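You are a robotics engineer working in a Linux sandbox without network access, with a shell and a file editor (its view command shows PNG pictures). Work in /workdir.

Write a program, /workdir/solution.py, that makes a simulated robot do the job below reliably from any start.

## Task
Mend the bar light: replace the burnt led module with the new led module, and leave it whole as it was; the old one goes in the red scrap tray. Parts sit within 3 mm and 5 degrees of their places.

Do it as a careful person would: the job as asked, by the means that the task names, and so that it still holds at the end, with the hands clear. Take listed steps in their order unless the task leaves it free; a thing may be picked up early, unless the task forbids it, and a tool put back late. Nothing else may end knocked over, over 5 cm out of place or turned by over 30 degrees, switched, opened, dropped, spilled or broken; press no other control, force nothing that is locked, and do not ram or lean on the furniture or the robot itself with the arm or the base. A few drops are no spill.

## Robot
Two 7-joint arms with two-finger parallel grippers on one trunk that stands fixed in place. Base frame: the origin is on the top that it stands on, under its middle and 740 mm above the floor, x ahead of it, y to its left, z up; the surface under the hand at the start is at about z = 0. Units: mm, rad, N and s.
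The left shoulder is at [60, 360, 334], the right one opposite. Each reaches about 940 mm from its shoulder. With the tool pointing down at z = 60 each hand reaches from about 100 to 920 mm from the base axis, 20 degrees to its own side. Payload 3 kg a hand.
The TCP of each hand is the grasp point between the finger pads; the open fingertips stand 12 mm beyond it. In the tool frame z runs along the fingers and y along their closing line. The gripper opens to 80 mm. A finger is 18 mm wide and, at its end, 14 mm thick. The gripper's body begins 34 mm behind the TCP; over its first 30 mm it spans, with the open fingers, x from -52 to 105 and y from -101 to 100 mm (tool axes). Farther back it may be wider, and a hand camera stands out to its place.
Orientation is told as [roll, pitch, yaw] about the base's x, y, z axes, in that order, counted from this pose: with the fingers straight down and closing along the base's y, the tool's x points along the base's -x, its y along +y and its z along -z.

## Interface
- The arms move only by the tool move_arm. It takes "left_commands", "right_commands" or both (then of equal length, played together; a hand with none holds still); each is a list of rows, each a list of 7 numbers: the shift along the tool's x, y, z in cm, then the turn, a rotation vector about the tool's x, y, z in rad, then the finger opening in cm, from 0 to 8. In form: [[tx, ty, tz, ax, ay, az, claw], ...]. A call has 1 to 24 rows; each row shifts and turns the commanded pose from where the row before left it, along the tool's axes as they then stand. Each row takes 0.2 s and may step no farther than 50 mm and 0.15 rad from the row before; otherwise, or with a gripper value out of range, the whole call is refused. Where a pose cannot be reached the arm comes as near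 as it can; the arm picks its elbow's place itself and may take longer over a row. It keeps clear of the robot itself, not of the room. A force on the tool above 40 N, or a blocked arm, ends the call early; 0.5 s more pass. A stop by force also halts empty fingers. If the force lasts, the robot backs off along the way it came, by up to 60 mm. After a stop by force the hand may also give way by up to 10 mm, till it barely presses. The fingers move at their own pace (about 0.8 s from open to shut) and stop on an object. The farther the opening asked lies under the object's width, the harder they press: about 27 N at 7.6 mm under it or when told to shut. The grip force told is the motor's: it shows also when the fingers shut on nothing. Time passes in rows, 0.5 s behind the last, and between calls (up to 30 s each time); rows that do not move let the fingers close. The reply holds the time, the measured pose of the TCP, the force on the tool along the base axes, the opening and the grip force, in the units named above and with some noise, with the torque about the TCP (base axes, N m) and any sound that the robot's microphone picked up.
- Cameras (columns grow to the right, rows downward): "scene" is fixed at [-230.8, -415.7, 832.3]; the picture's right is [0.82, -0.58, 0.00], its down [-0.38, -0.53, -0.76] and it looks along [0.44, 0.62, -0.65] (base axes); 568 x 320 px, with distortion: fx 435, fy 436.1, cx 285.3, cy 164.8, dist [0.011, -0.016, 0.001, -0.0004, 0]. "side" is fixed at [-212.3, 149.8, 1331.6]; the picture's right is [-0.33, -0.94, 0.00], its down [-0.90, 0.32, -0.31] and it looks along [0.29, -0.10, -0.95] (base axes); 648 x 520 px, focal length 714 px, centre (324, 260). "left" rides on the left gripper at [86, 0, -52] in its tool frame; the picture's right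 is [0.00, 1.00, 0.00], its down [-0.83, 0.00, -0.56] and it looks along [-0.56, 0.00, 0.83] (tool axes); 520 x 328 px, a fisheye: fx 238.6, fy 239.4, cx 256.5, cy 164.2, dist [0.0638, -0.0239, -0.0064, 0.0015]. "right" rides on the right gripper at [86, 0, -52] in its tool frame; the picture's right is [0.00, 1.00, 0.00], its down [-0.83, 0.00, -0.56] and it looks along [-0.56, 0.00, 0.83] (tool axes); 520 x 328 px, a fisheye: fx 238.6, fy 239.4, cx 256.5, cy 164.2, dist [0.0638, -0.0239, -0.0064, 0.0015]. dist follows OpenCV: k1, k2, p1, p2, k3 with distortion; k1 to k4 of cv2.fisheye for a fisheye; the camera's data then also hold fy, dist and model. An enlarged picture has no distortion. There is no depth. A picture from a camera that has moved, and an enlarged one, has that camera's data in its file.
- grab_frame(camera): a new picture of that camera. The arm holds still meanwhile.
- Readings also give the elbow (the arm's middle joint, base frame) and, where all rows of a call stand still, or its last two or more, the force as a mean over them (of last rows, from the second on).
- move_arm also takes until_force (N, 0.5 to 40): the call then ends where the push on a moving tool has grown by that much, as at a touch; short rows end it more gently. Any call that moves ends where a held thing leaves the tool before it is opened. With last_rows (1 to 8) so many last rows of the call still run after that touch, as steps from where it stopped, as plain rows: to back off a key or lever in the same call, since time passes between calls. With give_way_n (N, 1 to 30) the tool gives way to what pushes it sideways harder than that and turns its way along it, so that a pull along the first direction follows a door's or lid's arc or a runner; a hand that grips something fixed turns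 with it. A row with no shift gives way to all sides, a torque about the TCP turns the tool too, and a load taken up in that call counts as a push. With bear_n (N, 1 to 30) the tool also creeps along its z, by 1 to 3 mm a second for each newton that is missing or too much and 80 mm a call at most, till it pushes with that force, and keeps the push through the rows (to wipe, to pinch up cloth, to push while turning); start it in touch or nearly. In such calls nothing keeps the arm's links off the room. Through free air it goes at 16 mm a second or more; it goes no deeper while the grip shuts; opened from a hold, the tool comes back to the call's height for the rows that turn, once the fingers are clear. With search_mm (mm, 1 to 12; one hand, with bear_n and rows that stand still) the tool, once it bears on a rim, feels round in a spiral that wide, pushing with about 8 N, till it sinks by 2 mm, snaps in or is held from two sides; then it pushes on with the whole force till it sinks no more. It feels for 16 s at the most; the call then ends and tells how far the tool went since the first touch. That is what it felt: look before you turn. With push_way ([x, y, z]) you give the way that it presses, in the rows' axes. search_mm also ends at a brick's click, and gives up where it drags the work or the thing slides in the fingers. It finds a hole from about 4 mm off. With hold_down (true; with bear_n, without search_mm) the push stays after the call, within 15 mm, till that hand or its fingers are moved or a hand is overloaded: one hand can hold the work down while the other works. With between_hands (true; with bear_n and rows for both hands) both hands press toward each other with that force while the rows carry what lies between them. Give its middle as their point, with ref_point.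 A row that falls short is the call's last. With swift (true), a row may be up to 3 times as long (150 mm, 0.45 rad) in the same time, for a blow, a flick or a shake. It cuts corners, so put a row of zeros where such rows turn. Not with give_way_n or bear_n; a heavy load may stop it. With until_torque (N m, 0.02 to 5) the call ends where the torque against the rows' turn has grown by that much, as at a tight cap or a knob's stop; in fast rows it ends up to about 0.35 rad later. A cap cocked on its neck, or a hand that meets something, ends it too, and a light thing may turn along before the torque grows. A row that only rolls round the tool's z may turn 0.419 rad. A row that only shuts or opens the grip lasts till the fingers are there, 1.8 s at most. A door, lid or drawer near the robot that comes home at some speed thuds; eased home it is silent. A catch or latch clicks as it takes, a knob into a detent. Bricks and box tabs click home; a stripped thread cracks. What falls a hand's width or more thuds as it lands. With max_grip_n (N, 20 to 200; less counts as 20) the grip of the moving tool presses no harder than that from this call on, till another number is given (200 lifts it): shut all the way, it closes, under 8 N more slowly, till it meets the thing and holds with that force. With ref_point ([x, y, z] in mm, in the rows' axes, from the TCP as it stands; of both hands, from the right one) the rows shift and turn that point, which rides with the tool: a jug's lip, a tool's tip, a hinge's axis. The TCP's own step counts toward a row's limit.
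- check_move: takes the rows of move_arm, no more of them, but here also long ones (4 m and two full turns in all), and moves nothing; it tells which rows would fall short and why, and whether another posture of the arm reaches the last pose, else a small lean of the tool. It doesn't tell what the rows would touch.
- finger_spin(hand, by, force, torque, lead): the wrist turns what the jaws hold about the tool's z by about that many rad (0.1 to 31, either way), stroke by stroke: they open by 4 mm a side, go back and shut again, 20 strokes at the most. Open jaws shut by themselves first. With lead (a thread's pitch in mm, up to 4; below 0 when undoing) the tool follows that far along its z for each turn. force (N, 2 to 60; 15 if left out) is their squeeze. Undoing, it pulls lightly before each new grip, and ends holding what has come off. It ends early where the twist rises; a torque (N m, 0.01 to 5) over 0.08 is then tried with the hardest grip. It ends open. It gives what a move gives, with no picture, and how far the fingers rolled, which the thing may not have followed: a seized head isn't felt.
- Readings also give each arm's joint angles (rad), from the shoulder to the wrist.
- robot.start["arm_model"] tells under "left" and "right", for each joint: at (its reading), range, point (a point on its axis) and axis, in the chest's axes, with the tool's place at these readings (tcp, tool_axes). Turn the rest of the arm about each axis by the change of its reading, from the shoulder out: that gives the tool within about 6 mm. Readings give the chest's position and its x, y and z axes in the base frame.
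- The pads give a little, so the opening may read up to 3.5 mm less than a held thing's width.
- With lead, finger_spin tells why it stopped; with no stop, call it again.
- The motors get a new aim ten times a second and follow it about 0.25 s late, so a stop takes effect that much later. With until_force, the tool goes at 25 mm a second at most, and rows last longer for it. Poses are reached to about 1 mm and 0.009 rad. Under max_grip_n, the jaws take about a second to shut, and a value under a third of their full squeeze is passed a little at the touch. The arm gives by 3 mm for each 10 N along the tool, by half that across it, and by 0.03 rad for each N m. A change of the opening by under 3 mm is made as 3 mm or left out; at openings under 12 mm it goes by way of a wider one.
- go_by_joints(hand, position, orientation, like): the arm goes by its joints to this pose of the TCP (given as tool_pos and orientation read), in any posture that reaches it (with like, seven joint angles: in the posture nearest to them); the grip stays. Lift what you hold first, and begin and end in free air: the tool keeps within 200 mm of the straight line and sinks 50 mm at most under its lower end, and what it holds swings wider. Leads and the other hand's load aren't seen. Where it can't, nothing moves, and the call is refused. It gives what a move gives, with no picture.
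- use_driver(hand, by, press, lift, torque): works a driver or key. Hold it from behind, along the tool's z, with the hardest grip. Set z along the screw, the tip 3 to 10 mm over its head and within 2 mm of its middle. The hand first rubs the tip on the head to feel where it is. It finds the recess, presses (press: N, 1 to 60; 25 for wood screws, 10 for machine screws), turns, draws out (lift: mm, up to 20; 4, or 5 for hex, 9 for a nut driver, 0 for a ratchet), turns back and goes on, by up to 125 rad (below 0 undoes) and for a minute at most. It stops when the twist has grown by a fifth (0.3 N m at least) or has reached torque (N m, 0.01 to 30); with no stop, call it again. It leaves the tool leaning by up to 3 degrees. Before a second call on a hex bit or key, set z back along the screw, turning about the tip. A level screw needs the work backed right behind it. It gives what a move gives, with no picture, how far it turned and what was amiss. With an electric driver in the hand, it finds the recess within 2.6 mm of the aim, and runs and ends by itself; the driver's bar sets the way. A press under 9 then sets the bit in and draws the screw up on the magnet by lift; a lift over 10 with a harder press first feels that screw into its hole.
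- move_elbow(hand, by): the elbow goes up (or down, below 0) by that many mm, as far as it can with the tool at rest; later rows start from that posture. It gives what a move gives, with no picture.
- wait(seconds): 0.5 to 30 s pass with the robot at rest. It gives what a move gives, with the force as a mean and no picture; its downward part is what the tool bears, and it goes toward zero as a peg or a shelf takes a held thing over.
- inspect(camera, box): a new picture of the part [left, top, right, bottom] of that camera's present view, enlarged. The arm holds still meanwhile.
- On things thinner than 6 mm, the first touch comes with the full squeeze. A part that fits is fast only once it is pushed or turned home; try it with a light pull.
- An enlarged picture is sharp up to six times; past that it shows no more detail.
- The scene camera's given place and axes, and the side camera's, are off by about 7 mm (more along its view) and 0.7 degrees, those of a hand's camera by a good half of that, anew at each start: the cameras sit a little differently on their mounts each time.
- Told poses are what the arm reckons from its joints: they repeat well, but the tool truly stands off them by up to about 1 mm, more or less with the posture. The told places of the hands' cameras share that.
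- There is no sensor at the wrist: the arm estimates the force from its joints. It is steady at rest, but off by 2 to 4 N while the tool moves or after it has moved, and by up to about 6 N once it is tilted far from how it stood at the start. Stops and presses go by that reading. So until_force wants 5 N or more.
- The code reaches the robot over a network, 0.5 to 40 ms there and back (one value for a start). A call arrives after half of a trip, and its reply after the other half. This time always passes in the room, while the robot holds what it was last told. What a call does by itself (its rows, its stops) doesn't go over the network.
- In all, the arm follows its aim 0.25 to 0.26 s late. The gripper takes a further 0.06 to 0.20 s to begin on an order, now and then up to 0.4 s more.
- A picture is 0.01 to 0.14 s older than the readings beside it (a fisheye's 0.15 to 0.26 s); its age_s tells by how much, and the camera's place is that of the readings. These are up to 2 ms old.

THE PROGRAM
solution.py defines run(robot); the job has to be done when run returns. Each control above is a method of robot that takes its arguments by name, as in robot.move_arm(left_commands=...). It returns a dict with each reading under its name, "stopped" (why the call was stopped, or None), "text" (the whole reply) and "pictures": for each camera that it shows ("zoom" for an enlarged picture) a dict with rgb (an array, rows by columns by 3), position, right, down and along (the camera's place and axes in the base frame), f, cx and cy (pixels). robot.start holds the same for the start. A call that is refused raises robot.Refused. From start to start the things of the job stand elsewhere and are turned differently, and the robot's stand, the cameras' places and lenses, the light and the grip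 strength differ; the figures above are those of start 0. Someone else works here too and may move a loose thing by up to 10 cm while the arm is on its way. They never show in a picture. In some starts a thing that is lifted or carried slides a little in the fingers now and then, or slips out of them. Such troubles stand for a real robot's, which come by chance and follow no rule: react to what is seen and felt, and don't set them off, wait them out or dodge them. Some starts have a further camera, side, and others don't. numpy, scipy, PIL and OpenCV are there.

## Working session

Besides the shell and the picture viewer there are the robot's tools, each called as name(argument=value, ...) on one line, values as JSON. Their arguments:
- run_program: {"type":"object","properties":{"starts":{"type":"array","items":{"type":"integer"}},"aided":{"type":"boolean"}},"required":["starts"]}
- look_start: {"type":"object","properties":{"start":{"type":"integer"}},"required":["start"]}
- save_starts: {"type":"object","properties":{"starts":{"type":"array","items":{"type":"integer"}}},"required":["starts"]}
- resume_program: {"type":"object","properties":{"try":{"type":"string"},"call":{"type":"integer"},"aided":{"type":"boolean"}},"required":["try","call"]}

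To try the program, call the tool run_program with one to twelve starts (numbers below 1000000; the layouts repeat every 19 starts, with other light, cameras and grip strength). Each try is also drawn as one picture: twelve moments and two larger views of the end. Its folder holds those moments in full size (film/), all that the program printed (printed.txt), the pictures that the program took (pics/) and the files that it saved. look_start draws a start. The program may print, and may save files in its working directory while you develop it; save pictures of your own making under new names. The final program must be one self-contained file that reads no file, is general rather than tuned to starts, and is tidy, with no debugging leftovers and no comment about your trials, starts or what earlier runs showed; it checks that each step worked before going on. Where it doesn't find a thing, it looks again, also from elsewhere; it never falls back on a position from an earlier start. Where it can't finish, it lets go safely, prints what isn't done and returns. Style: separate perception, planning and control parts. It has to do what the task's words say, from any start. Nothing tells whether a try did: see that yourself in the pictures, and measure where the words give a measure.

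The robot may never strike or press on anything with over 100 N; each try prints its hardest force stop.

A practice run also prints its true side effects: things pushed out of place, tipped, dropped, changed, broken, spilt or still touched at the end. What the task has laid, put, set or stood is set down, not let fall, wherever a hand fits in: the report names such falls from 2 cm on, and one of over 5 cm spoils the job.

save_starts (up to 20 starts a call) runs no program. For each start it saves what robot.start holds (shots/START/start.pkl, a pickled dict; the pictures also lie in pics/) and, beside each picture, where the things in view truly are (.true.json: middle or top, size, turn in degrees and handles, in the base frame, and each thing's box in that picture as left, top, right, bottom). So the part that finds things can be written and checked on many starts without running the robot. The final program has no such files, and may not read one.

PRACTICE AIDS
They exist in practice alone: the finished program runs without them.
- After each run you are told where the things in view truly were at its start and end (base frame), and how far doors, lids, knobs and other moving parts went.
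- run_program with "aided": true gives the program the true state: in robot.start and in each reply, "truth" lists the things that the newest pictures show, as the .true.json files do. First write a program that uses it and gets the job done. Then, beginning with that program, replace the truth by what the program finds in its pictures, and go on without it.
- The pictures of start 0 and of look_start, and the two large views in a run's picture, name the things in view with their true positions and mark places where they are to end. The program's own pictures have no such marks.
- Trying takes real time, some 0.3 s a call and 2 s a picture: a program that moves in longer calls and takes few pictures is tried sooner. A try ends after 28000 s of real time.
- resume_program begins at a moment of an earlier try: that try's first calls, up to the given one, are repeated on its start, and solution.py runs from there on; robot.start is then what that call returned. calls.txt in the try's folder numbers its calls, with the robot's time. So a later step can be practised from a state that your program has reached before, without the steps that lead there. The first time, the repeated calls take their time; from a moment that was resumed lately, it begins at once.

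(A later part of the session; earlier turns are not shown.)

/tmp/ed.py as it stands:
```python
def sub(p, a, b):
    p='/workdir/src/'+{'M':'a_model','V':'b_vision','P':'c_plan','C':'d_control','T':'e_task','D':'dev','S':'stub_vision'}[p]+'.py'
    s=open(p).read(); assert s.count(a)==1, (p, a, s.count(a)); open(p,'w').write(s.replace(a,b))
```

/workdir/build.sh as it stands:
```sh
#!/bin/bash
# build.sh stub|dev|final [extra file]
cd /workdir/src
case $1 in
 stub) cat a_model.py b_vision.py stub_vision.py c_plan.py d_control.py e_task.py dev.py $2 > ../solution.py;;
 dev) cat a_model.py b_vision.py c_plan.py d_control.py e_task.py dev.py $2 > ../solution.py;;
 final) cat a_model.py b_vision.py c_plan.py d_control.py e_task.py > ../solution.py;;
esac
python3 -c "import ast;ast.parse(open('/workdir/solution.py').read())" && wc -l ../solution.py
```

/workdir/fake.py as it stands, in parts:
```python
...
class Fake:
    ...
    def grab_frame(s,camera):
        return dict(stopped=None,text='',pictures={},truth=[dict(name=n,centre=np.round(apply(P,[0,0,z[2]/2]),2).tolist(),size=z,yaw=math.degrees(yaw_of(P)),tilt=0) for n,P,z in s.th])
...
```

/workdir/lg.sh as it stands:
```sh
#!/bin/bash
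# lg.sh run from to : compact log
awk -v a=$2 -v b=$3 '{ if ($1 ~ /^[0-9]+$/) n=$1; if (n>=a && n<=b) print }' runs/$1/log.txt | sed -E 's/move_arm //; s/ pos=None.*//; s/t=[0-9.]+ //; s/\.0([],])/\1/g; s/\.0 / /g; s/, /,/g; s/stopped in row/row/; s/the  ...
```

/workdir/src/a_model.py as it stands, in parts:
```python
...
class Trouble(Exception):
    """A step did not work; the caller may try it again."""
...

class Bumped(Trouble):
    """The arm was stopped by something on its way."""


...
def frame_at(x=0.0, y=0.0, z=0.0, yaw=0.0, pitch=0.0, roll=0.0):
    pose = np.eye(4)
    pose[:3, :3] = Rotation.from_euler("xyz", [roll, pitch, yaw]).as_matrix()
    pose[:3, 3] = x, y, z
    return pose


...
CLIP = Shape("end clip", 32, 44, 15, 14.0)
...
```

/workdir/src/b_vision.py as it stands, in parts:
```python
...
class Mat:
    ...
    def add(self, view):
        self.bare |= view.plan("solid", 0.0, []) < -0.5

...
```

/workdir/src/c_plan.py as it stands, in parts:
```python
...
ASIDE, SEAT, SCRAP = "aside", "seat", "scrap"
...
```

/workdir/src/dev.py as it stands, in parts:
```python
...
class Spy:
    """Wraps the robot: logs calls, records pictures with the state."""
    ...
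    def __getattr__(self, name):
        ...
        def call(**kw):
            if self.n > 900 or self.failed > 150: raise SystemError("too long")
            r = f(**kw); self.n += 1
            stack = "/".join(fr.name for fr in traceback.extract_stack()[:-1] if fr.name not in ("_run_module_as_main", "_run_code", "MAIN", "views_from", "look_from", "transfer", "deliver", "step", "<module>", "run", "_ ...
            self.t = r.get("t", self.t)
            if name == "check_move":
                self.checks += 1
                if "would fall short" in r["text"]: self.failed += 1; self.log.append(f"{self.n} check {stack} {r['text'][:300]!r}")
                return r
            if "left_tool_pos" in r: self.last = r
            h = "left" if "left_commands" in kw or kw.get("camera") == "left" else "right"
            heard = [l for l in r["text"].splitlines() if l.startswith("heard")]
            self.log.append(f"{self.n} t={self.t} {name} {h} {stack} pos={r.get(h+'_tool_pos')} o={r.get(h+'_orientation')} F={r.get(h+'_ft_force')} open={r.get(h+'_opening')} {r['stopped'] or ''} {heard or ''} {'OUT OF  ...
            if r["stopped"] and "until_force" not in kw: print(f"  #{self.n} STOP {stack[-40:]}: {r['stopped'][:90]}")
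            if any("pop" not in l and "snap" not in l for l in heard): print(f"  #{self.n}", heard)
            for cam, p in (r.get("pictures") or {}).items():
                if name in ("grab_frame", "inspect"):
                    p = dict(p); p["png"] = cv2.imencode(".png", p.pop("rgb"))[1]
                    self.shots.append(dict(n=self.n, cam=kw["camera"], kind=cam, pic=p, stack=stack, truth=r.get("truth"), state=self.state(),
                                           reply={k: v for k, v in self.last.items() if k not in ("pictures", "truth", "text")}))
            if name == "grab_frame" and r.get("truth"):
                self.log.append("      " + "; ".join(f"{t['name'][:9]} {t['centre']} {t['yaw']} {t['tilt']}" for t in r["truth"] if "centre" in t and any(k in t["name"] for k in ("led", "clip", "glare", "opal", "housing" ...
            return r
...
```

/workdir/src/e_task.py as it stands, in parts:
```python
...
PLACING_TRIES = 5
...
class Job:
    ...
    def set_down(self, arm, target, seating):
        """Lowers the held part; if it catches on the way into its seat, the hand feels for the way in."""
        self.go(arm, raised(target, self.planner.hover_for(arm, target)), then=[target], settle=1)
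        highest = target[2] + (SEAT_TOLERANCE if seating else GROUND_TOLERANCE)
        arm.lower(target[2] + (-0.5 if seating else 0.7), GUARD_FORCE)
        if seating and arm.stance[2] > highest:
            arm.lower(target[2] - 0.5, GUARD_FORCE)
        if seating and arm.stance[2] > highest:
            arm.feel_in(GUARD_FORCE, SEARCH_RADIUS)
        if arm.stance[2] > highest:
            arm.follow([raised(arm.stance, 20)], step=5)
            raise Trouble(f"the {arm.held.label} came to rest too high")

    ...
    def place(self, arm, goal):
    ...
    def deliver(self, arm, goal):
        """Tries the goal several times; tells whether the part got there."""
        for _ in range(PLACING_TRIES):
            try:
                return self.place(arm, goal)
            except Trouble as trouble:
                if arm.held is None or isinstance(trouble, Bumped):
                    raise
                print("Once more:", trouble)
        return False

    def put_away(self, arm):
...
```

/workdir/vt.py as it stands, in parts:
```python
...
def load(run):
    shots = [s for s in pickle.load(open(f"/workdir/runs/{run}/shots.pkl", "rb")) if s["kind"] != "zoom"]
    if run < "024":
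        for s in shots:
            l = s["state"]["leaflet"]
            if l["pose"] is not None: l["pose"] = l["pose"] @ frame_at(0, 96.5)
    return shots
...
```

View /workdir/v/a.png

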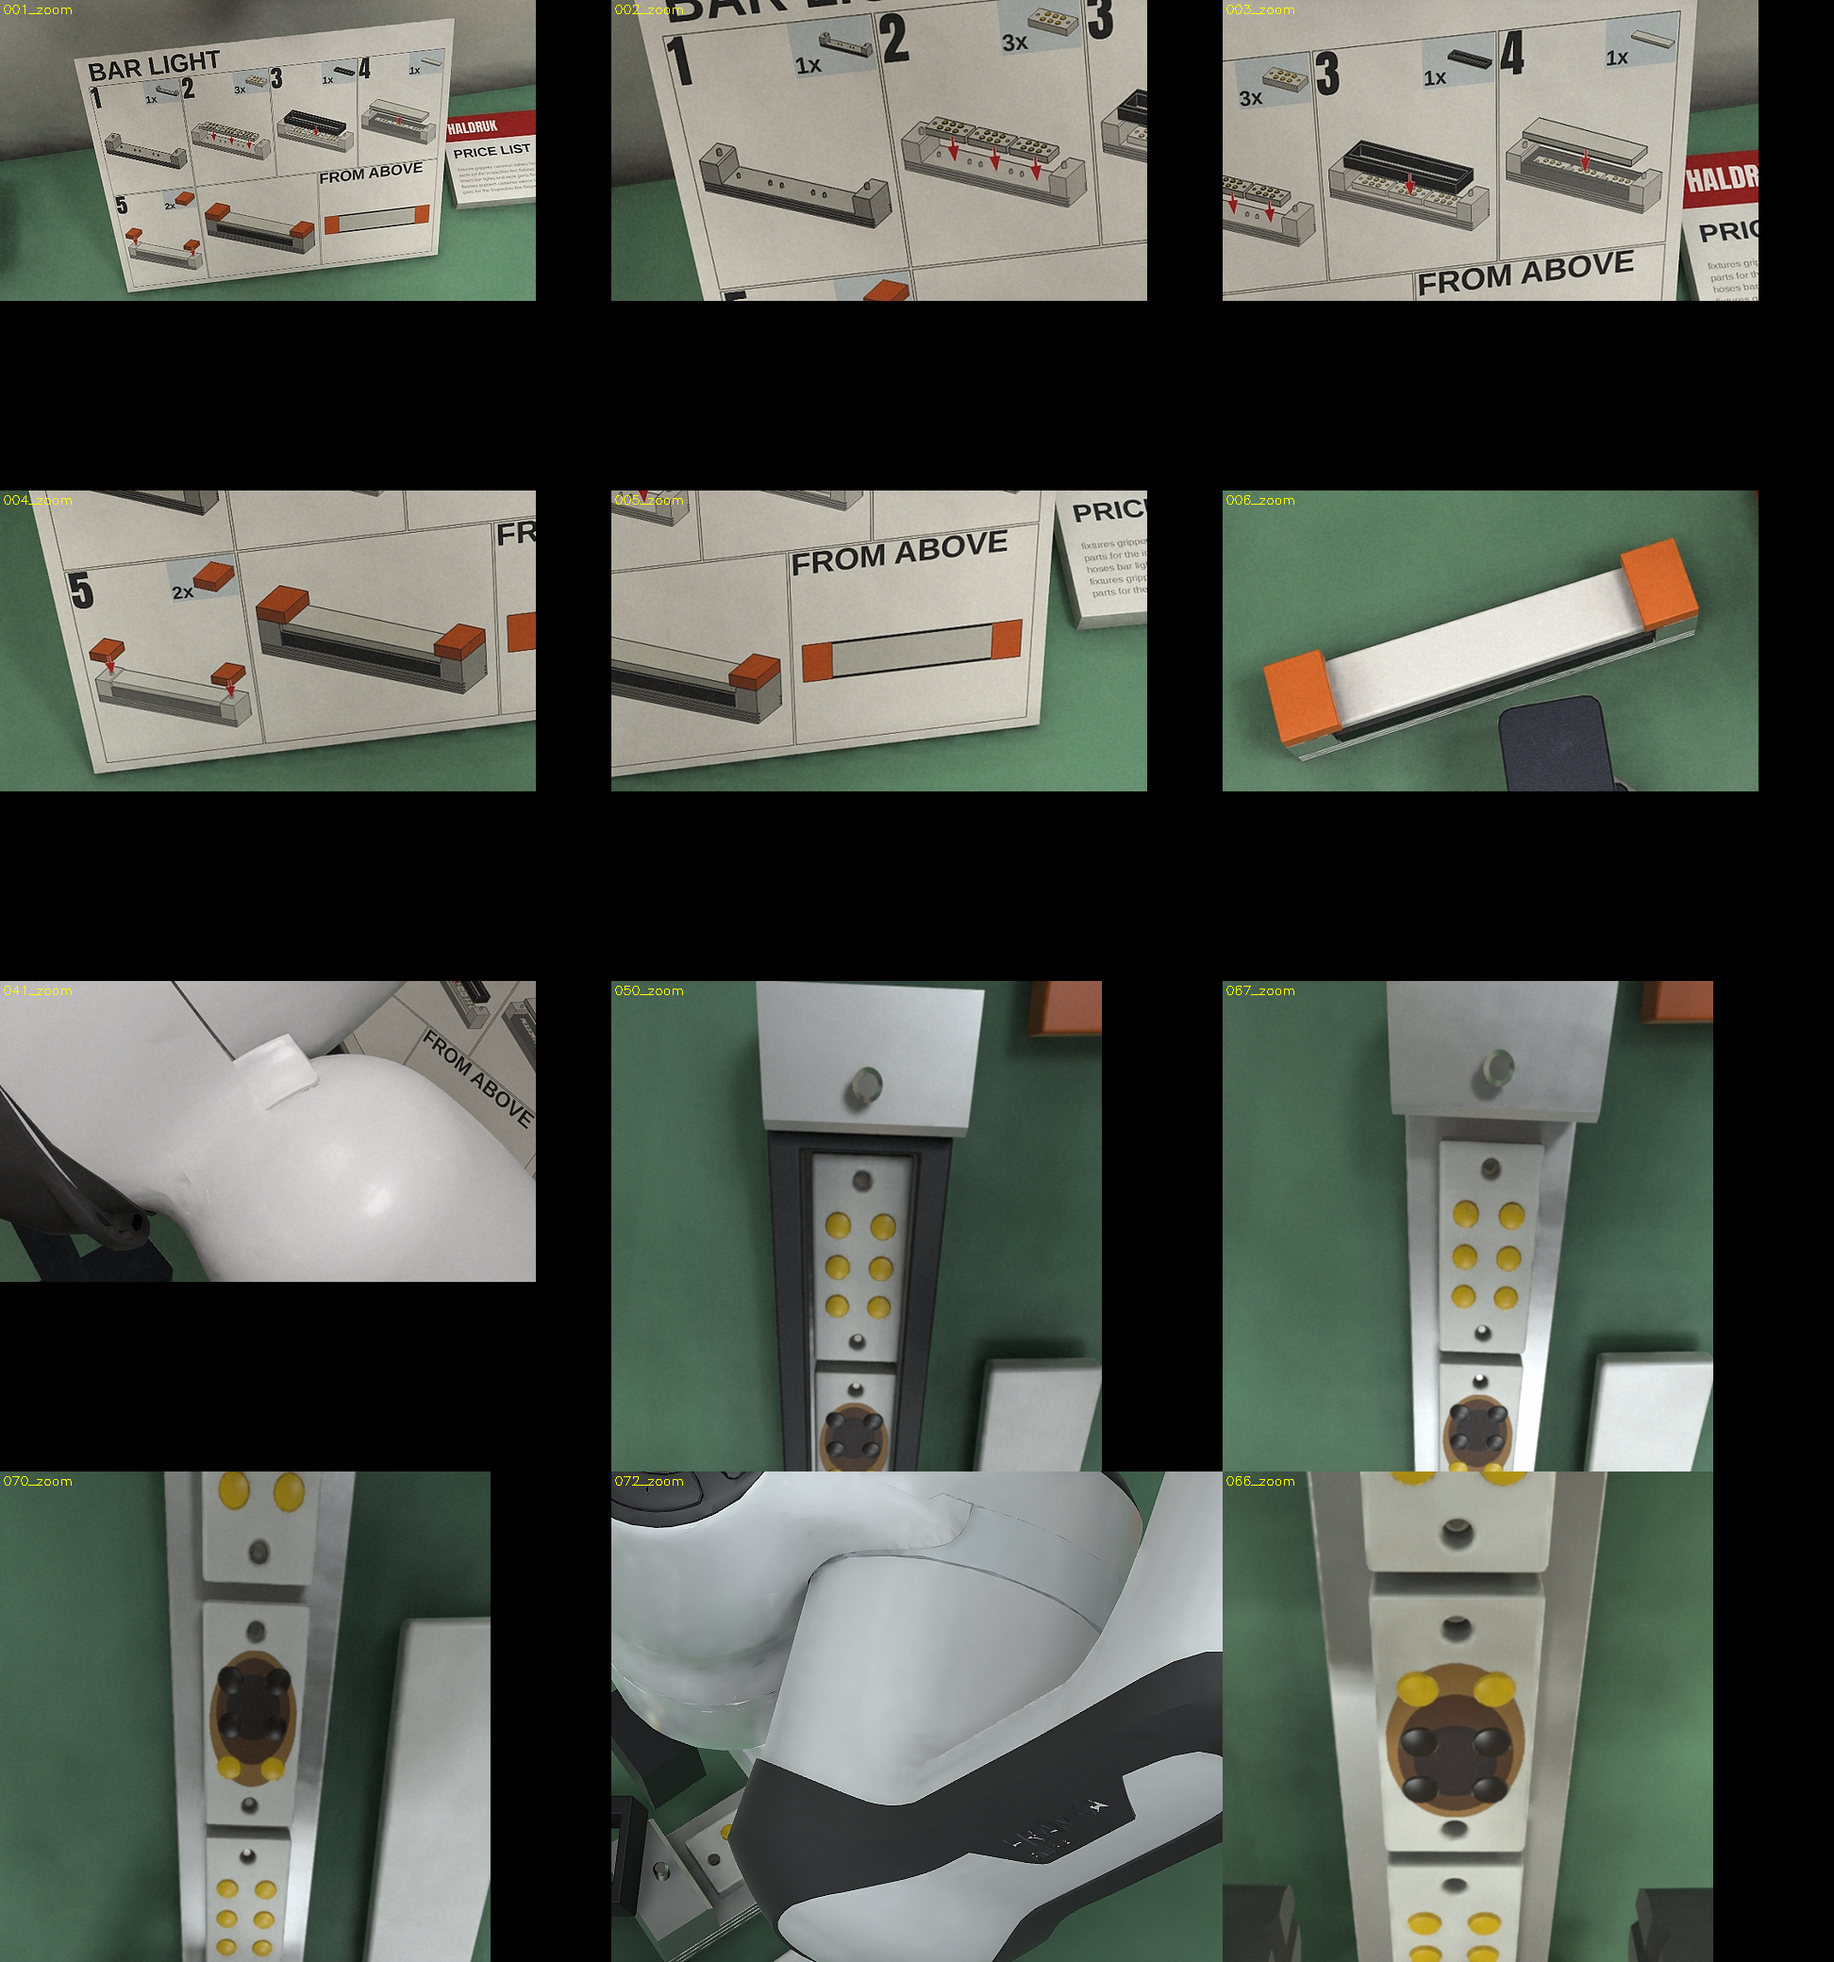

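```bash
cd /workdir && cat > src/x_drop.py <<'EOF'


# ---- development only: lets parts fall in mid-carry to exercise the recovery
DROP_CHANCE = 0.5
_MAIN = MAIN
def MAIN(job):
    spy = job.eyes.robot; rng = np.random.default_rng(int(abs(spy.start["right_tool_pos"][0] * 10 + spy.start["left_tool_pos"][1] * 1000)))
    done = set(); plain = Spy.__getattr__(spy, "move_arm")
    def move_arm(**kw):
        arm = job.working; names = [f.name for f in traceback.extract_stack()]
        if arm is not None and arm.held is not None and "approach" in names and "follow" in names:
            key = (id(arm.held), job.bench.spare.seated); rows = kw[arm.name + "_commands"]
            if key not in done and len(rows) > 5:
                done.add(key)
                if rng.random() < DROP_CHANCE:
                    k = int(rng.integers(1, len(rows) - 3))
                    rows = [r if i < k else r[:6] + [(arm.held_width + 9) / 10] for i, r in enumerate(rows[:k + 3])]
                    r = dict(plain(**{arm.name + "_commands": rows})); r["stopped"] = "the held thing left the tool"
                    spy.grab_frame(camera=arm.name); t = spy.shots[-1]["truth"] or []
                    p = np.array(r[arm.name + "_tool_pos"])
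                    print(f"  DROP {arm.held.label} at", p.round(), [(x["name"][:9], x["centre"], x["yaw"], x["tilt"]) for x in t if "centre" in x and x["tilt"] > 3])
                    return r
        return plain(**kw)
    spy.move_arm = move_arm
    _MAIN(job)
EOF
python3 - <<'EOF'
exec(open('/tmp/ed.py').read())
sub('M','''class Bumped(Trouble):''','''class Missed(Trouble):
    """The held part did not go down into its place."""


class Bumped(Trouble):''')
sub('T','''raise Trouble(f"the {arm.held.label} came to rest too high")''','''raise Missed(f"the {arm.held.label} came to rest too high")''')
sub('T','''        for _ in range(PLACING_TRIES):
            try:
                return self.place(arm, goal)
            except Trouble as trouble:
                if arm.held is None or isinstance(trouble, Bumped):
                    raise
                print("Once more:", trouble)
        return False
''','''        misses = 0
        for _ in range(PLACING_TRIES):
            try:
                return self.place(arm, goal)
            except Trouble as trouble:
                if arm.held is None or isinstance(trouble, Bumped):
                    raise
                print("Once more:", trouble)
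                misses += isinstance(trouble, Missed)
            if misses == 2 and goal.kind == SEAT and arm.held.shape is CLIP:
                arm.in_hand = arm.in_hand @ frame_at(yaw=math.pi)     # its hidden hole must be at its other end
                misses = 0
        return False
''')
sub('D',"self.n > 900","self.n > 700")
EOF
./build.sh dev x_drop.py
```

```text
2169 ../solution.py
```

run_program(starts=[57,61,62,64,65,68], aided=true)

```text
start 57: the program ran to its end; ended at 321 s after 251 calls; force stops 0; side effects: none; picture: runs/034_start57/film.png
truly, at the start (base frame, mm): bar light housing middle [241.0, 62.0, 26.0], turned -73.0 degrees; led module middle [218.0, 242.0, 17.0], turned -71.0 degrees; glare frame middle [241.0, 62.0, 25.0], turned -73.0 degrees; opal diffuser middle [241.0, 62.0, 36.0], turned -73.0 degrees; end clip middle [211.0, 160.0, 52.0], turned -73.0 degrees; end clip middle [272.0, -37.0, 52.0], turned -73.0 degrees; scrap top [230.0, -290.0, 4.0], turned -90.0 degrees; black antistatic tote middle [500.0, 440.0, 28.0], turned -91.0 degrees; leaflet middle [447.0, 95.0, 133.0], turned -93.0 degrees
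truly, at the end (base frame, mm): bar light housing middle [242.0, 63.0, 26.0], turned -73.0 degrees; led module middle [241.0, 63.0, 21.0], turned -73.0 degrees; glare frame middle [241.0, 63.0, 25.0], turned -72.0 degrees; opal diffuser middle [241.0, 62.0, 36.0], turned -72.0 degrees; end clip middle [211.0, 161.0, 52.0], turned -73.0 degrees; end clip middle [272.0, -36.0, 52.0], turned -73.0 degrees; burnt led module middle [231.0, -283.0, 9.0], turned -150.0 degrees; scrap top [230.0, -290.0, 4.0], turned -90.0 degrees; cream tape roll middle [300.0, -700.0, 24.0], turned -90.0 degrees; boxed spare lens middle [140.0, -825.0, 20.0], turned -84.0 degrees; boxed suction cups middle [220.0, -940.0, 17.0], turned -87.0 degrees; black antistatic tote middle [500.0, -780.0, 28.0], turned -85.0 degrees; price list book middle [500.0, 810.0, 8.0], turned -96.0 degrees
#47 pick left end clip g0/0.0/0.0; aside
  DROP end clip at [ 222. -132.   64.] []
Setback: the end clip slipped out of the fingers
#63 hunt end clip
#71 pick right end clip g0/0.0/0.0; aside
#97 pick right cover g-18/3.1/0.0; aside
  DROP cover at [158.  10.  42.] []
Setback: the cover slipped out of the fingers
#111 hunt cover
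#122 pick left burnt module g0/0.0/0.0; scrap
#146 pick right new module g0/3.1/0.0; seat
#172 pick right cover g-18/3.1/0.0; seat
#193 pick right end clip g0/3.1/-0.3; seat
#220 pick right end clip g0/0.0/0.0; seat
UNDONE: []
calls 251 checks 51 failed 0 pics 50 t 320.9 real 299 cpu 25

start 61: the program ran to its end; ended at 479 s after 345 calls; force stops 0; side effects: none; picture: runs/034_start61/film.png
truly, at the start (base frame, mm): bar light housing middle [190.0, 89.0, 26.0], turned -123.0 degrees; led module middle [262.0, 250.0, 17.0], turned -97.0 degrees; glare frame middle [190.0, 89.0, 25.0], turned -123.0 degrees; opal diffuser middle [190.0, 89.0, 36.0], turned -123.0 degrees; end clip middle [246.0, 176.0, 52.0], turned -123.0 degrees; end clip middle [135.0, 2.0, 52.0], turned -123.0 degrees; scrap top [125.0, -173.0, 4.0], turned -158.0 degrees; black antistatic tote middle [500.0, 440.0, 28.0], turned -91.0 degrees; leaflet middle [446.0, 107.0, 133.0], turned -95.0 degrees; module rest middle [262.0, 250.0, 6.0], turned -7.0 degrees; price list book middle [500.0, 810.0, 8.0], turned -96.0 degrees
truly, at the end (base frame, mm): bar light housing middle [194.0, 98.0, 26.0], turned -122.0 degrees; led module middle [194.0, 98.0, 21.0], turned -122.0 degrees; glare frame middle [195.0, 97.0, 25.0], turned -121.0 degrees; opal diffuser middle [194.0, 98.0, 36.0], turned -121.0 degrees; end clip middle [249.0, 185.0, 52.0], turned -122.0 degrees; end clip middle [140.0, 10.0, 52.0], turned -121.0 degrees; burnt led module middle [125.0, -173.0, 9.0], turned -67.0 degrees; scrap top [125.0, -173.0, 4.0], turned -158.0 degrees; cream tape roll middle [300.0, -700.0, 24.0], turned -90.0 degrees; boxed spare lens middle [140.0, -825.0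, 20.0], turned -84.0 degrees; boxed suction cups middle [220.0, -940.0, 17.0], turned -87.0 degrees; black antistatic tote middle [500.0, -780.0, 28.0], turned -85.0 degrees; price list book middle [500.0, 810.0, 8.0], turned -96.0 degrees
#47 pick left end clip g0/0.0/0.0; aside
  DROP end clip at [215. -77.  51.] []
Setback: the end clip slipped out of the fingers
#63 hunt end clip
#71 pick right end clip g0/0.0/0.0; aside
#97 pick right cover g-18/3.1/0.0; aside
#120 pick left burnt module g0/0.0/0.0; scrap
#144 pick right new module g0/3.1/0.0; seat
#171 pick right cover g-18/3.1/0.0; seat
  DROP cover at [219. -16. 101.] []
Setback: the cover slipped out of the fingers
#186 hunt cover
#198 pick right end clip g0/0.0/0.0; aside
Setback: neither arm could move the cover
#218 hunt cover
Setback: neither arm could move the cover
#240 hunt cover
#247 pick right cover g-38/0.0/-0.15; seat
  #265 feel_in [ -0.4   1.6 -25.9]
#268 pick right end clip g0/1.6/0.0; aside*
  DROP end clip at [234. -61.  38.] []
Setback: the end clip slipped out of the fingers
#284 hunt end clip
#292 pick right end clip g0/3.1/0.0; seat
#314 pick right end clip g0/0.0/0.0; seat
UNDONE: []
calls 345 checks 68 failed 0 pics 67 t 478.8 real 494 cpu 40

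start 62: the program ran to its end; ended at 370 s after 281 calls; force stops 1, the hardest at 40 N; side effects: none; picture: runs/034_start62/film.png
truly, at the start (base frame, mm): bar light housing middle [209.0, -60.0, 26.0], turned -83.0 degrees; led module middle [241.0, 233.0, 17.0], turned -51.0 degrees; glare frame middle [209.0, -60.0, 25.0], turned -83.0 degrees; opal diffuser middle [209.0, -60.0, 36.0], turned -83.0 degrees; end clip middle [197.0, 42.0, 52.0], turned -83.0 degrees; end clip middle [222.0, -163.0, 52.0], turned -83.0 degrees; scrap top [230.0, -290.0, 4.0], turned -90.0 degrees; price list book middle [500.0, -410.0, 8.0], turned -94.0 degrees; leaflet middle [427.0, 25.0, 133.0], turned -94.0 degrees; red scrap tray middle [230.0, -290.0, 15.0], turned -90.0 degrees; black antistatic tote middle [500.0, 440.0, 28.0], turned -91.0 degrees; module rest middle [241.0, 233.0, 6.0], turned 39.0 degrees
truly, at the end (base frame, mm): bar light housing middle [206.0, -60.0, 26.0], turned -82.0 degrees; led module middle [207.0, -60.0, 21.0], turned -82.0 degrees; glare frame middle [207.0, -60.0, 25.0], turned -82.0 degrees; opal diffuser middle [207.0, -60.0, 36.0], turned -82.0 degrees; end clip middle [192.0, 42.0, 52.0], turned -82.0 degrees; end clip middle [221.0, -162.0, 52.0], turned -83.0 degrees; burnt led module middle [220.0, -294.0, 9.0], turned -146.0 degrees; scrap top [230.0, -290.0, 4.0], turned -90.0 degrees; cream tape roll middle [300.0, -700.0, 24.0], turned -90.0 degrees; price list book middle [500.0, 810.0, 8.0], turned -96.0 degrees; black antistatic tote middle [500.0, 440.0, 28.0], turned -91.0 degrees; boxed spare lens middle [140.0, -825.0, 20.0], turned -84.0 degrees; boxed suction cups middle [220.0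, -940.0, 17.0], turned -87.0 degrees; black antistatic tote middle [500.0, -780.0, 28.0], turned -85.0 degrees
#47 pick left end clip g0/0.0/0.0; aside
#68 pick left end clip g0/3.1/0.0; aside
#88 pick right cover g-18/3.1/0.0; aside
#117 pick left burnt module g0/0.0/0.0; scrap
  DROP burnt module at [ 231. -290.   43.] []
Setback: the burnt module slipped out of the fingers
#138 hunt burnt module
#146 pick left burnt module g0/0.0/0.0; Setback: the burnt module was not where it had been
#149 pick right new module g0/3.1/0.0; seat
  #174 STOP place/set_down/feel/feel_in/move_arm: stopped in row 2 (right hand): it sank and bears again, or is held from two sides; the com
  #174 feel_in [ 0.2 -2.2 -6.2]
#177 pick right cover g-18/3.1/0.0; seat
  DROP cover at [228.  95.  61.] []
Setback: the cover slipped out of the fingers
#192 hunt cover
#200 pick right cover g-18/3.1/0.0; seat
#223 pick left end clip g0/0.0/0.0; seat
#254 pick left end clip g0/3.1/0.0; seat
  #281 STOP leave/park/take_posture: stopped (left hand): the arm was blocked; the commanded pose is now the measured one
UNDONE: []
calls 281 checks 55 failed 0 pics 54 t 370.2 real 342 cpu 26

start 64: the program ran to its end; ended at 825 s after 580 calls; force stops 0; side effects: none; picture: runs/034_start64/film.png
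truly, at the start (base frame, mm): bar light housing middle [199.0, -102.0, 26.0], turned -107.0 degrees; led module middle [124.0, 148.0, 17.0], turned -118.0 degrees; glare frame middle [199.0, -102.0, 25.0], turned -107.0 degrees; opal diffuser middle [199.0, -102.0, 36.0], turned -107.0 degrees; end clip middle [229.0, -3.0, 52.0], turned -107.0 degrees; end clip middle [170.0, -200.0, 52.0], turned -107.0 degrees; scrap top [230.0, -390.0, 4.0], turned -90.0 degrees; leaflet middle [466.0, 0.0, 133.0], turned -98.0 degrees; price list book middle [500.0, -510.0, 8.0], turned -94.0 degrees; red scrap tray middle [230.0, -390.0, 15.0], turned -90.0 degrees
truly, at the end (base frame, mm): bar light housing middle [164.0, -90.0, 26.0], turned -107.0 degrees; led module middle [181.0, -33.0, 21.0], turned -107.0 degrees; led module middle [164.0, -90.0, 21.0], turned -106.0 degrees; led module middle [147.0, -148.0, 21.0], turned -107.0 degrees; glare frame middle [274.0, -25.0, 17.0], turned -103.0 degrees; opal diffuser middle [269.0, -23.0, 27.0], turned -103.0 degrees; end clip middle [282.0, -72.0, 8.0], turned -17.0 degrees; end clip middle [224.0, -233.0, 8.0], turned -112.0 degrees; burnt led module middle [241.0, -398.0, 9.0], turned 180.0 degrees; scrap top [230.0, -390.0, 4.0], turned -90.0 degrees; cream tape roll middle [300.0, -800.0, 24.0], turned -90.0 degrees; price list book middle [500.0, 710.0, 8.0], turned -96.0 degrees; boxed spare lens middle [140.0, -925.0, 20.0], turned -84.0 degrees; black antistatic tote middle [500.0, -880.0, 28.0], turned -85.0 degrees
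odule g0/3.1/0.0; seat
#203 pick left cover g-18/0.0/0.0; seat
  DROP cover at [283. -64.  81.] [('glare fra', [286.0, -28.0, 17.0], -107.0, 24), ('opal diff', [281.0, -26.0, 27.0], -107.0, 24)]
Setback: the cover slipped out of the fingers
#223 hunt cover
Setback: neither arm could move the cover
#234 hunt cover
#252 pick left cover g-18/0.0/0.0; Setback: the fingers did not get hold of the cover
#262 hunt cover
Setback: neither arm could move the cover
#274 hunt cover
#281 pick left cover g-28/0.0/0.0; Setback: the cover was not where it had been
Setback: neither arm could move the cover
#288 hunt cover
#295 pick left cover g-28/0.0/0.0; Setback: the fingers did not get hold of the cover
#305 hunt cover
Setback: neither arm could move the cover
#317 hunt cover
#324 pick left cover g-18/0.0/0.0; Setback: the cover was not where it had been
Setback: neither arm could move the cover
#331 hunt cover
#338 pick left cover g-18/0.0/0.0; Setback: the fingers did not get hold of the cover
#345 hunt cover
Setback: neither arm could move the cover
#357 hunt cover
#364 pick left cover g-18/0.0/-0.15; Setback: the cover was not where it had been
Setback: neither arm could move the cover
#371 hunt cover
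Setback: neither arm could move the cover
#382 hunt cover
#389 pick left cover g-38/0.0/0.0; Setback: the fingers did not get hold of the cover
#398 hunt cover
Setback: neither arm could move the cover
#410 hunt cover
Setback: neither arm could move the cover
#420 hunt cover
Setback: neither arm could move the cover
#431 hunt cover
Setback: neither arm could move the cover
#441 hunt cover
Setback: neither arm could move the cover
#452 hunt cover
Setback: neither arm could move the cover
#462 hunt cover
Setback: neither arm could move the cover
#473 hunt cover
Setback: neither arm could move the cover
#483 hunt cover
Setback: neither arm could move the cover
#494 hunt cover
Setback: neither arm could move the cover
#504 hunt cover
Setback: neither arm could move the cover
#515 hunt cover
Setback: neither arm could move the cover
#525 hunt cover
Setback: neither arm could move the cover
#536 hunt cover
Setback: neither arm could move the cover
#546 hunt cover
Setback: neither arm could move the cover
#557 hunt cover
Setback: neither arm could move the cover
#567 hunt cover
Setback: neither arm could move the cover
UNDONE: ['the cover is not fitted', 'the end clip is not fitted', 'the end clip is not fitted']
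calls 580 checks 141 failed 0 pics 113 t 825.4 real 675 cpu 84

start 65: the program ran to its end; ended at 849 s after 701 calls; force stops 0; side effects: none; picture: runs/034_start65/film.png
truly, at the start (base frame, mm): bar light housing middle [142.0, 20.0, 26.0], turned -59.0 degrees; led module middle [270.0, 117.0, 17.0], turned -73.0 degrees; glare frame middle [142.0, 20.0, 25.0], turned -59.0 degrees; opal diffuser middle [142.0, 20.0, 36.0], turned -59.0 degrees; end clip middle [88.0, 108.0, 52.0], turned -59.0 degrees; end clip middle [195.0, -68.0, 52.0], turned -59.0 degrees; scrap top [230.0, -290.0, 4.0], turned -90.0 degrees; leaflet middle [447.0, -16.0, 133.0], turned -95.0 degrees; price list book middle [500.0, -410.0, 8.0], turned -94.0 degrees; black antistatic tote middle [500.0, 440.0, 28.0], turned -91.0 degrees; red scrap tray middle [230.0, -290.0, 15.0], turned -90.0 degrees
truly, at the end (base frame, mm): bar light housing middle [162.0, 27.0, 26.0], turned -58.0 degrees; led module middle [130.0, 78.0, 21.0], turned -58.0 degrees; led module middle [247.0, 98.0, 5.0], turned -70.0 degrees; led module middle [193.0, -24.0, 21.0], turned -58.0 degrees; glare frame middle [283.0, 324.0, 9.0], turned -45.0 degrees; opal diffuser middle [283.0, 324.0, 20.0], turned -45.0 degrees; end clip middle [198.0, 121.0, 8.0], turned -151.0 degrees; end clip middle [234.0, 204.0, 8.0], turned -59.0 degrees; burnt led module middle [233.0, -282.0, 9.0], turned -150.0 degrees; scrap top [230.0, -290.0, 4.0], turned -90.0 degrees; module rest middle [269.0, 120.0, 6.0], turned 17.0 degrees; leaflet middle [447.0, -16.0, 133.0], turned -95.0 degrees; cream tape roll middle [300.0, -700.0, 24.0], turned -90.0 degrees; red scrap tray middle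 [230.0, -290.0, 15.0], turned -90.0 degrees; boxed spare lens middle [140.0, -825.0, 20.0], turned -84.0 degrees; boxed suction cups middle [220.0, -940.0, 17.0], turned -87.0 degrees
gers did not get hold of the new module
#513 hunt new module
#521 pick right new module g0/3.1/0.0; Setback: the fingers did not get hold of the new module
#527 hunt new module
Setback: neither arm could move the new module
#539 hunt new module
#546 pick right new module g0/3.1/-0.12; Setback: the fingers did not get hold of the new module
#552 hunt new module
#560 pick right new module g-12/3.1/-0.2; Setback: the fingers did not get hold of the new module
#566 hunt new module
#574 pick left new module g0/0.0/0.0; Setback: the fingers did not get hold of the new module
#585 hunt new module
#593 pick left new module g0/3.1/0.0; Setback: the fingers did not get hold of the new module
#599 hunt new module
#607 pick left new module g12/0.0/-0.2; Setback: the fingers did not get hold of the new module
#613 hunt new module
Setback: the left arm finds no way to [300. 760. 400.]
#683 hunt new module
Traceback (most recent call last):
  File "solution.py", line 2135, in run
    MAIN(job)
    ~~~~^^^^^
  File "solution.py", line 2169, in MAIN
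    _MAIN(job)
    ~~~~~^^^^^
  File "solution.py", line 2144, in MAIN
    job.mend(); job.leave(); print("UNDONE:", job.left_undone())
    ~~~~~~~~^^
  File "solution.py", line 2022, in mend
    if bumps == MAX_BUMPS or self.step():
                             ~~~~~~~~~^^
  File "solution.py", line 2008, in step
    self.hunt(thing)
    ~~~~~~~~~^^^^^^^
  File "solution.py", line 2132, in wrapped
    return _f(*a)
  File "solution.py", line 1696, in hunt
    for view in self.views_from(arm, stances):
                ~~~~~~~~~~~~~~~^^^^^^^^^^^^^^
  File "solution.py", line 1651, in views_from
    self.go(arm, stance, settle=2)
    ~~~~~~~^^^^^^^^^^^^^^^^^^^^^^^
  File "solution.py", line 1625, in go
    path = self.planner.route(arm, goal, then)
  File "solution.py", line 1106, in route
    refused = [] if path is None else arm.refused_stances(path + list(then))
                                      ~~~~~~~~~~~~~~~~~~~^^^^^^^^^^^^^^^^^^^
  File "solution.py", line 1506, in refused_stances
    text = self.robot.check_move(**{self.name + "_commands": self._rows(stances)})["text"]
           ~~~~~~~~~~~~~~~~~~~~~^^^^^^^^^^^^^^^^^^^^^^^^^^^^^^^^^^^^^^^^^^^^^^^^^^
  File "solution.py", line 2087, in call
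    if self.n > 700 or self.failed > 150: raise SystemError("too long")
                                          ^^^^^^^^^^^^^^^^^^^^^^^^^^^^^
SystemError: too long
calls 701 checks 248 failed 93 pics 123 t 837.0 real 811 cpu 184

start 68: the program ran to its end; ended at 858 s after 618 calls; force stops 0; side effects: none; picture: runs/034_start68/film.png
truly, at the start (base frame, mm): bar light housing middle [194.0, -51.0, 26.0], turned -159.0 degrees; led module middle [269.0, 101.0, 17.0], turned -98.0 degrees; glare frame middle [194.0, -51.0, 25.0], turned -159.0 degrees; opal diffuser middle [194.0, -51.0, 36.0], turned -159.0 degrees; end clip middle [290.0, -14.0, 52.0], turned -159.0 degrees; end clip middle [98.0, -88.0, 52.0], turned -159.0 degrees; scrap top [230.0, -340.0, 4.0], turned -90.0 degrees; leaflet middle [458.0, 23.0, 133.0], turned -94.0 degrees; red scrap tray middle [230.0, -340.0, 15.0], turned -90.0 degrees; price list book middle [500.0, -460.0, 8.0], turned -94.0 degrees; module rest middle [269.0, 101.0, 6.0], turned -8.0 degrees
truly, at the end (base frame, mm): bar light housing middle [192.0, -55.0, 26.0], turned -160.0 degrees; led module middle [192.0, -55.0, 21.0], turned -160.0 degrees; glare frame middle [192.0, -55.0, 25.0], turned -160.0 degrees; opal diffuser middle [193.0, -56.0, 36.0], turned -160.0 degrees; end clip middle [292.0, -92.0, 8.0], turned -165.0 degrees; end clip middle [95.0, -90.0, 52.0], turned -160.0 degrees; burnt led module middle [232.0, -339.0, 9.0], turned -180.0 degrees; scrap top [230.0, -340.0, 4.0], turned -90.0 degrees; cream tape roll middle [300.0, -750.0, 24.0], turned -90.0 degrees; boxed spare lens middle [140.0, -875.0, 20.0], turned -84.0 degrees; black antistatic tote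 middle [500.0, -830.0, 28.0], turned -85.0 degrees; price list book middle [500.0, 760.0, 8.0], turned -96.0 degrees
 cover sits in the fingers
seat
Once more: it is not seen how the cover sits in the fingers
seat
Once more: it is not seen how the cover sits in the fingers
seat
Once more: it is not seen how the cover sits in the fingers
aside
  DROP cover at [156.  73.  52.] []
Setback: the cover slipped out of the fingers
#237 hunt cover
#245 pick right cover g-18/0.0/0.0; seat
#265 pick left end clip g0/1.6/0.0; aside*
  DROP end clip at [ 234. -191.   38.] []
Setback: the end clip slipped out of the fingers
#287 hunt end clip
#295 pick left end clip g0/0.0/0.0; seat
Setback: neither arm could move the end clip
#323 hunt end clip
Setback: neither arm could move the end clip
#333 hunt end clip
Setback: neither arm could move the end clip
#344 hunt end clip
Setback: neither arm could move the end clip
#355 hunt end clip
Setback: neither arm could move the end clip
#365 hunt end clip
Setback: neither arm could move the end clip
#376 hunt end clip
Setback: neither arm could move the end clip
#386 hunt end clip
Setback: neither arm could move the end clip
#397 hunt end clip
Setback: neither arm could move the end clip
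#407 hunt end clip
Setback: neither arm could move the end clip
#418 hunt end clip
Setback: neither arm could move the end clip
#428 hunt end clip
Setback: neither arm could move the end clip
#439 hunt end clip
Setback: neither arm could move the end clip
#449 hunt end clip
Setback: neither arm could move the end clip
#460 hunt end clip
Setback: neither arm could move the end clip
#470 hunt end clip
Setback: neither arm could move the end clip
#481 hunt end clip
Setback: neither arm could move the end clip
#491 hunt end clip
Setback: neither arm could move the end clip
#502 hunt end clip
Setback: neither arm could move the end clip
#512 hunt end clip
Setback: neither arm could move the end clip
#522 hunt end clip
Setback: neither arm could move the end clip
#532 hunt end clip
Setback: neither arm could move the end clip
#542 hunt end clip
Setback: neither arm could move the end clip
#553 hunt end clip
Setback: neither arm could move the end clip
#563 hunt end clip
Setback: neither arm could move the end clip
#574 hunt end clip
Setback: neither arm could move the end clip
#585 hunt end clip
Setback: neither arm could move the end clip
#595 hunt end clip
Setback: neither arm could move the end clip
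#606 hunt end clip
Setback: neither arm could move the end clip
UNDONE: ['the end clip is not fitted']
calls 618 checks 152 failed 0 pics 121 t 857.9 real 680 cpu 73
```

```bash
cd /workdir; grep -v "^truly" runs/034_start65/printed.txt | head -32 | cut -c1-200; echo; grep -v "^truly" runs/034_start68/printed.txt | head -24 | cut -c1-200; echo; W=250 ./lg.sh 034_start62 276 281 | grep -v "^    "; grep "^28[01]" runs/034_start62/calls.txt | cut -c1-300; python3 - <<'EOF'
import pickle,numpy as np
S=pickle.load(open("runs/034_start62/shots.pkl","rb")); print([ (s["n"],s["reply"]["left_joint angles"]) for s in S[-2:]])
EOF
```

```text
#64 pick right end clip g0/3.1/0.0; aside
#84 pick right end clip g0/0.0/0.0; aside
#104 pick right cover g-18/3.1/0.0; aside
#126 pick left burnt module g0/0.0/0.0; scrap
#152 pick left new module g0/0.0/0.0; seat
  DROP new module at [197.  58.  54.] []
Setback: the new module slipped out of the fingers
#167 hunt new module
#175 pick left new module g0/0.0/0.0; Setback: the fingers did not get hold of the new module
#181 hunt new module
#189 pick right new module g-12/3.1/0.0; Setback: the fingers did not get hold of the new module
#202 hunt new module
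#210 pick right new module g0/3.1/0.0; Setback: the fingers did not get hold of the new module
#216 hunt new module
#224 pick right new module g-12/3.1/-0.12; Setback: the fingers did not get hold of the new module
#230 hunt new module
#238 pick right new module g-12/3.1/0.0; Setback: the fingers did not get hold of the new module
#244 hunt new module
#252 pick right new module g-20/3.1/0.0; Setback: the fingers did not get hold of the new module
#258 hunt new module
#266 pick right new module g0/3.1/0.0; Setback: the fingers did not get hold of the new module
#272 hunt new module
#280 pick left new module g12/0.0/0.0; Setback: the fingers did not get hold of the new module
#291 hunt new module
#299 pick left new module g-12/3.1/0.0; Setback: the fingers did not get hold of the new module
#305 hunt new module
#313 pick left new module g0/0.0/-0.12; Setback: the fingers did not get hold of the new module
#319 hunt new module
#327 pick left new module g0/0.0/0.0; Setback: the fingers did not get hold of the new module
#333 hunt new module
#341 pick left new module g0/3.1/0.0; Setback: the fingers did not get hold of the new module
#347 hunt new module

#47 pick left end clip g0/0.0/0.0; aside
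  DROP end clip at [ 210. -166.   51.] []
Setback: the end clip slipped out of the fingers
#63 hunt end clip
#71 pick left end clip g0/0.0/0.0; aside
  DROP end clip at [ 293. -147.   46.] []
Setback: the end clip slipped out of the fingers
#87 hunt end clip
#111 pick right cover g-18/3.1/0.0; aside
  DROP cover at [151.  21.  65.] []
Setback: the cover slipped out of the fingers
#126 hunt cover
#137 pick left burnt module g0/0.0/-0.12; scrap
#162 pick left new module g-12/0.0/0.0; seat
Setback: neither arm could move the cover
#186 hunt cover
#208 pick right cover g-18/3.1/0.0; seat
Once more: it is not seen how the cover sits in the fingers
seat
Once more: it is not seen how the cover sits in the fingers
seat
Once more: it is not seen how the cover sits in the fingers
seat
Once more: it is not seen how the cover sits in the fingers

277 left leave/rise/go/follow/move_arm pos=[197.6,42.4,109.9] o=[0.002,-0.005,-1.45] F=[-1.2,-0.7,1] open=60.4   
279 left leave/park/go/follow/move_arm pos=[302.9,604.8,373.3] o=[0.002,0.005,0.428] F=[1.8,1,0.7] open=60.4   
280 left leave/park/go/follow/move_arm pos=[300.1,759.5,401.1] o=[-0.002,-0.002,0.799] F=[-1,2.6,0] open=60.4   
281 go_by_joints right leave/park/take_posture pos=[299.5,-759.4,401.9] o=[-0.004,-0.002,-0.801] F=[-1.1,-0.7,0.7] open=60.5 stopped (left hand): the arm was blocked; 
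280 367.3 s move_arm
281 370.2 s go_by_joints
[(267, [-0.002, 0.188, 1.03, 2.798, -0.599, 0.29, 0.134]), (275, [-0.14, 0.133, 1.171, 2.864, -0.506, 0.251, 0.068])]
```

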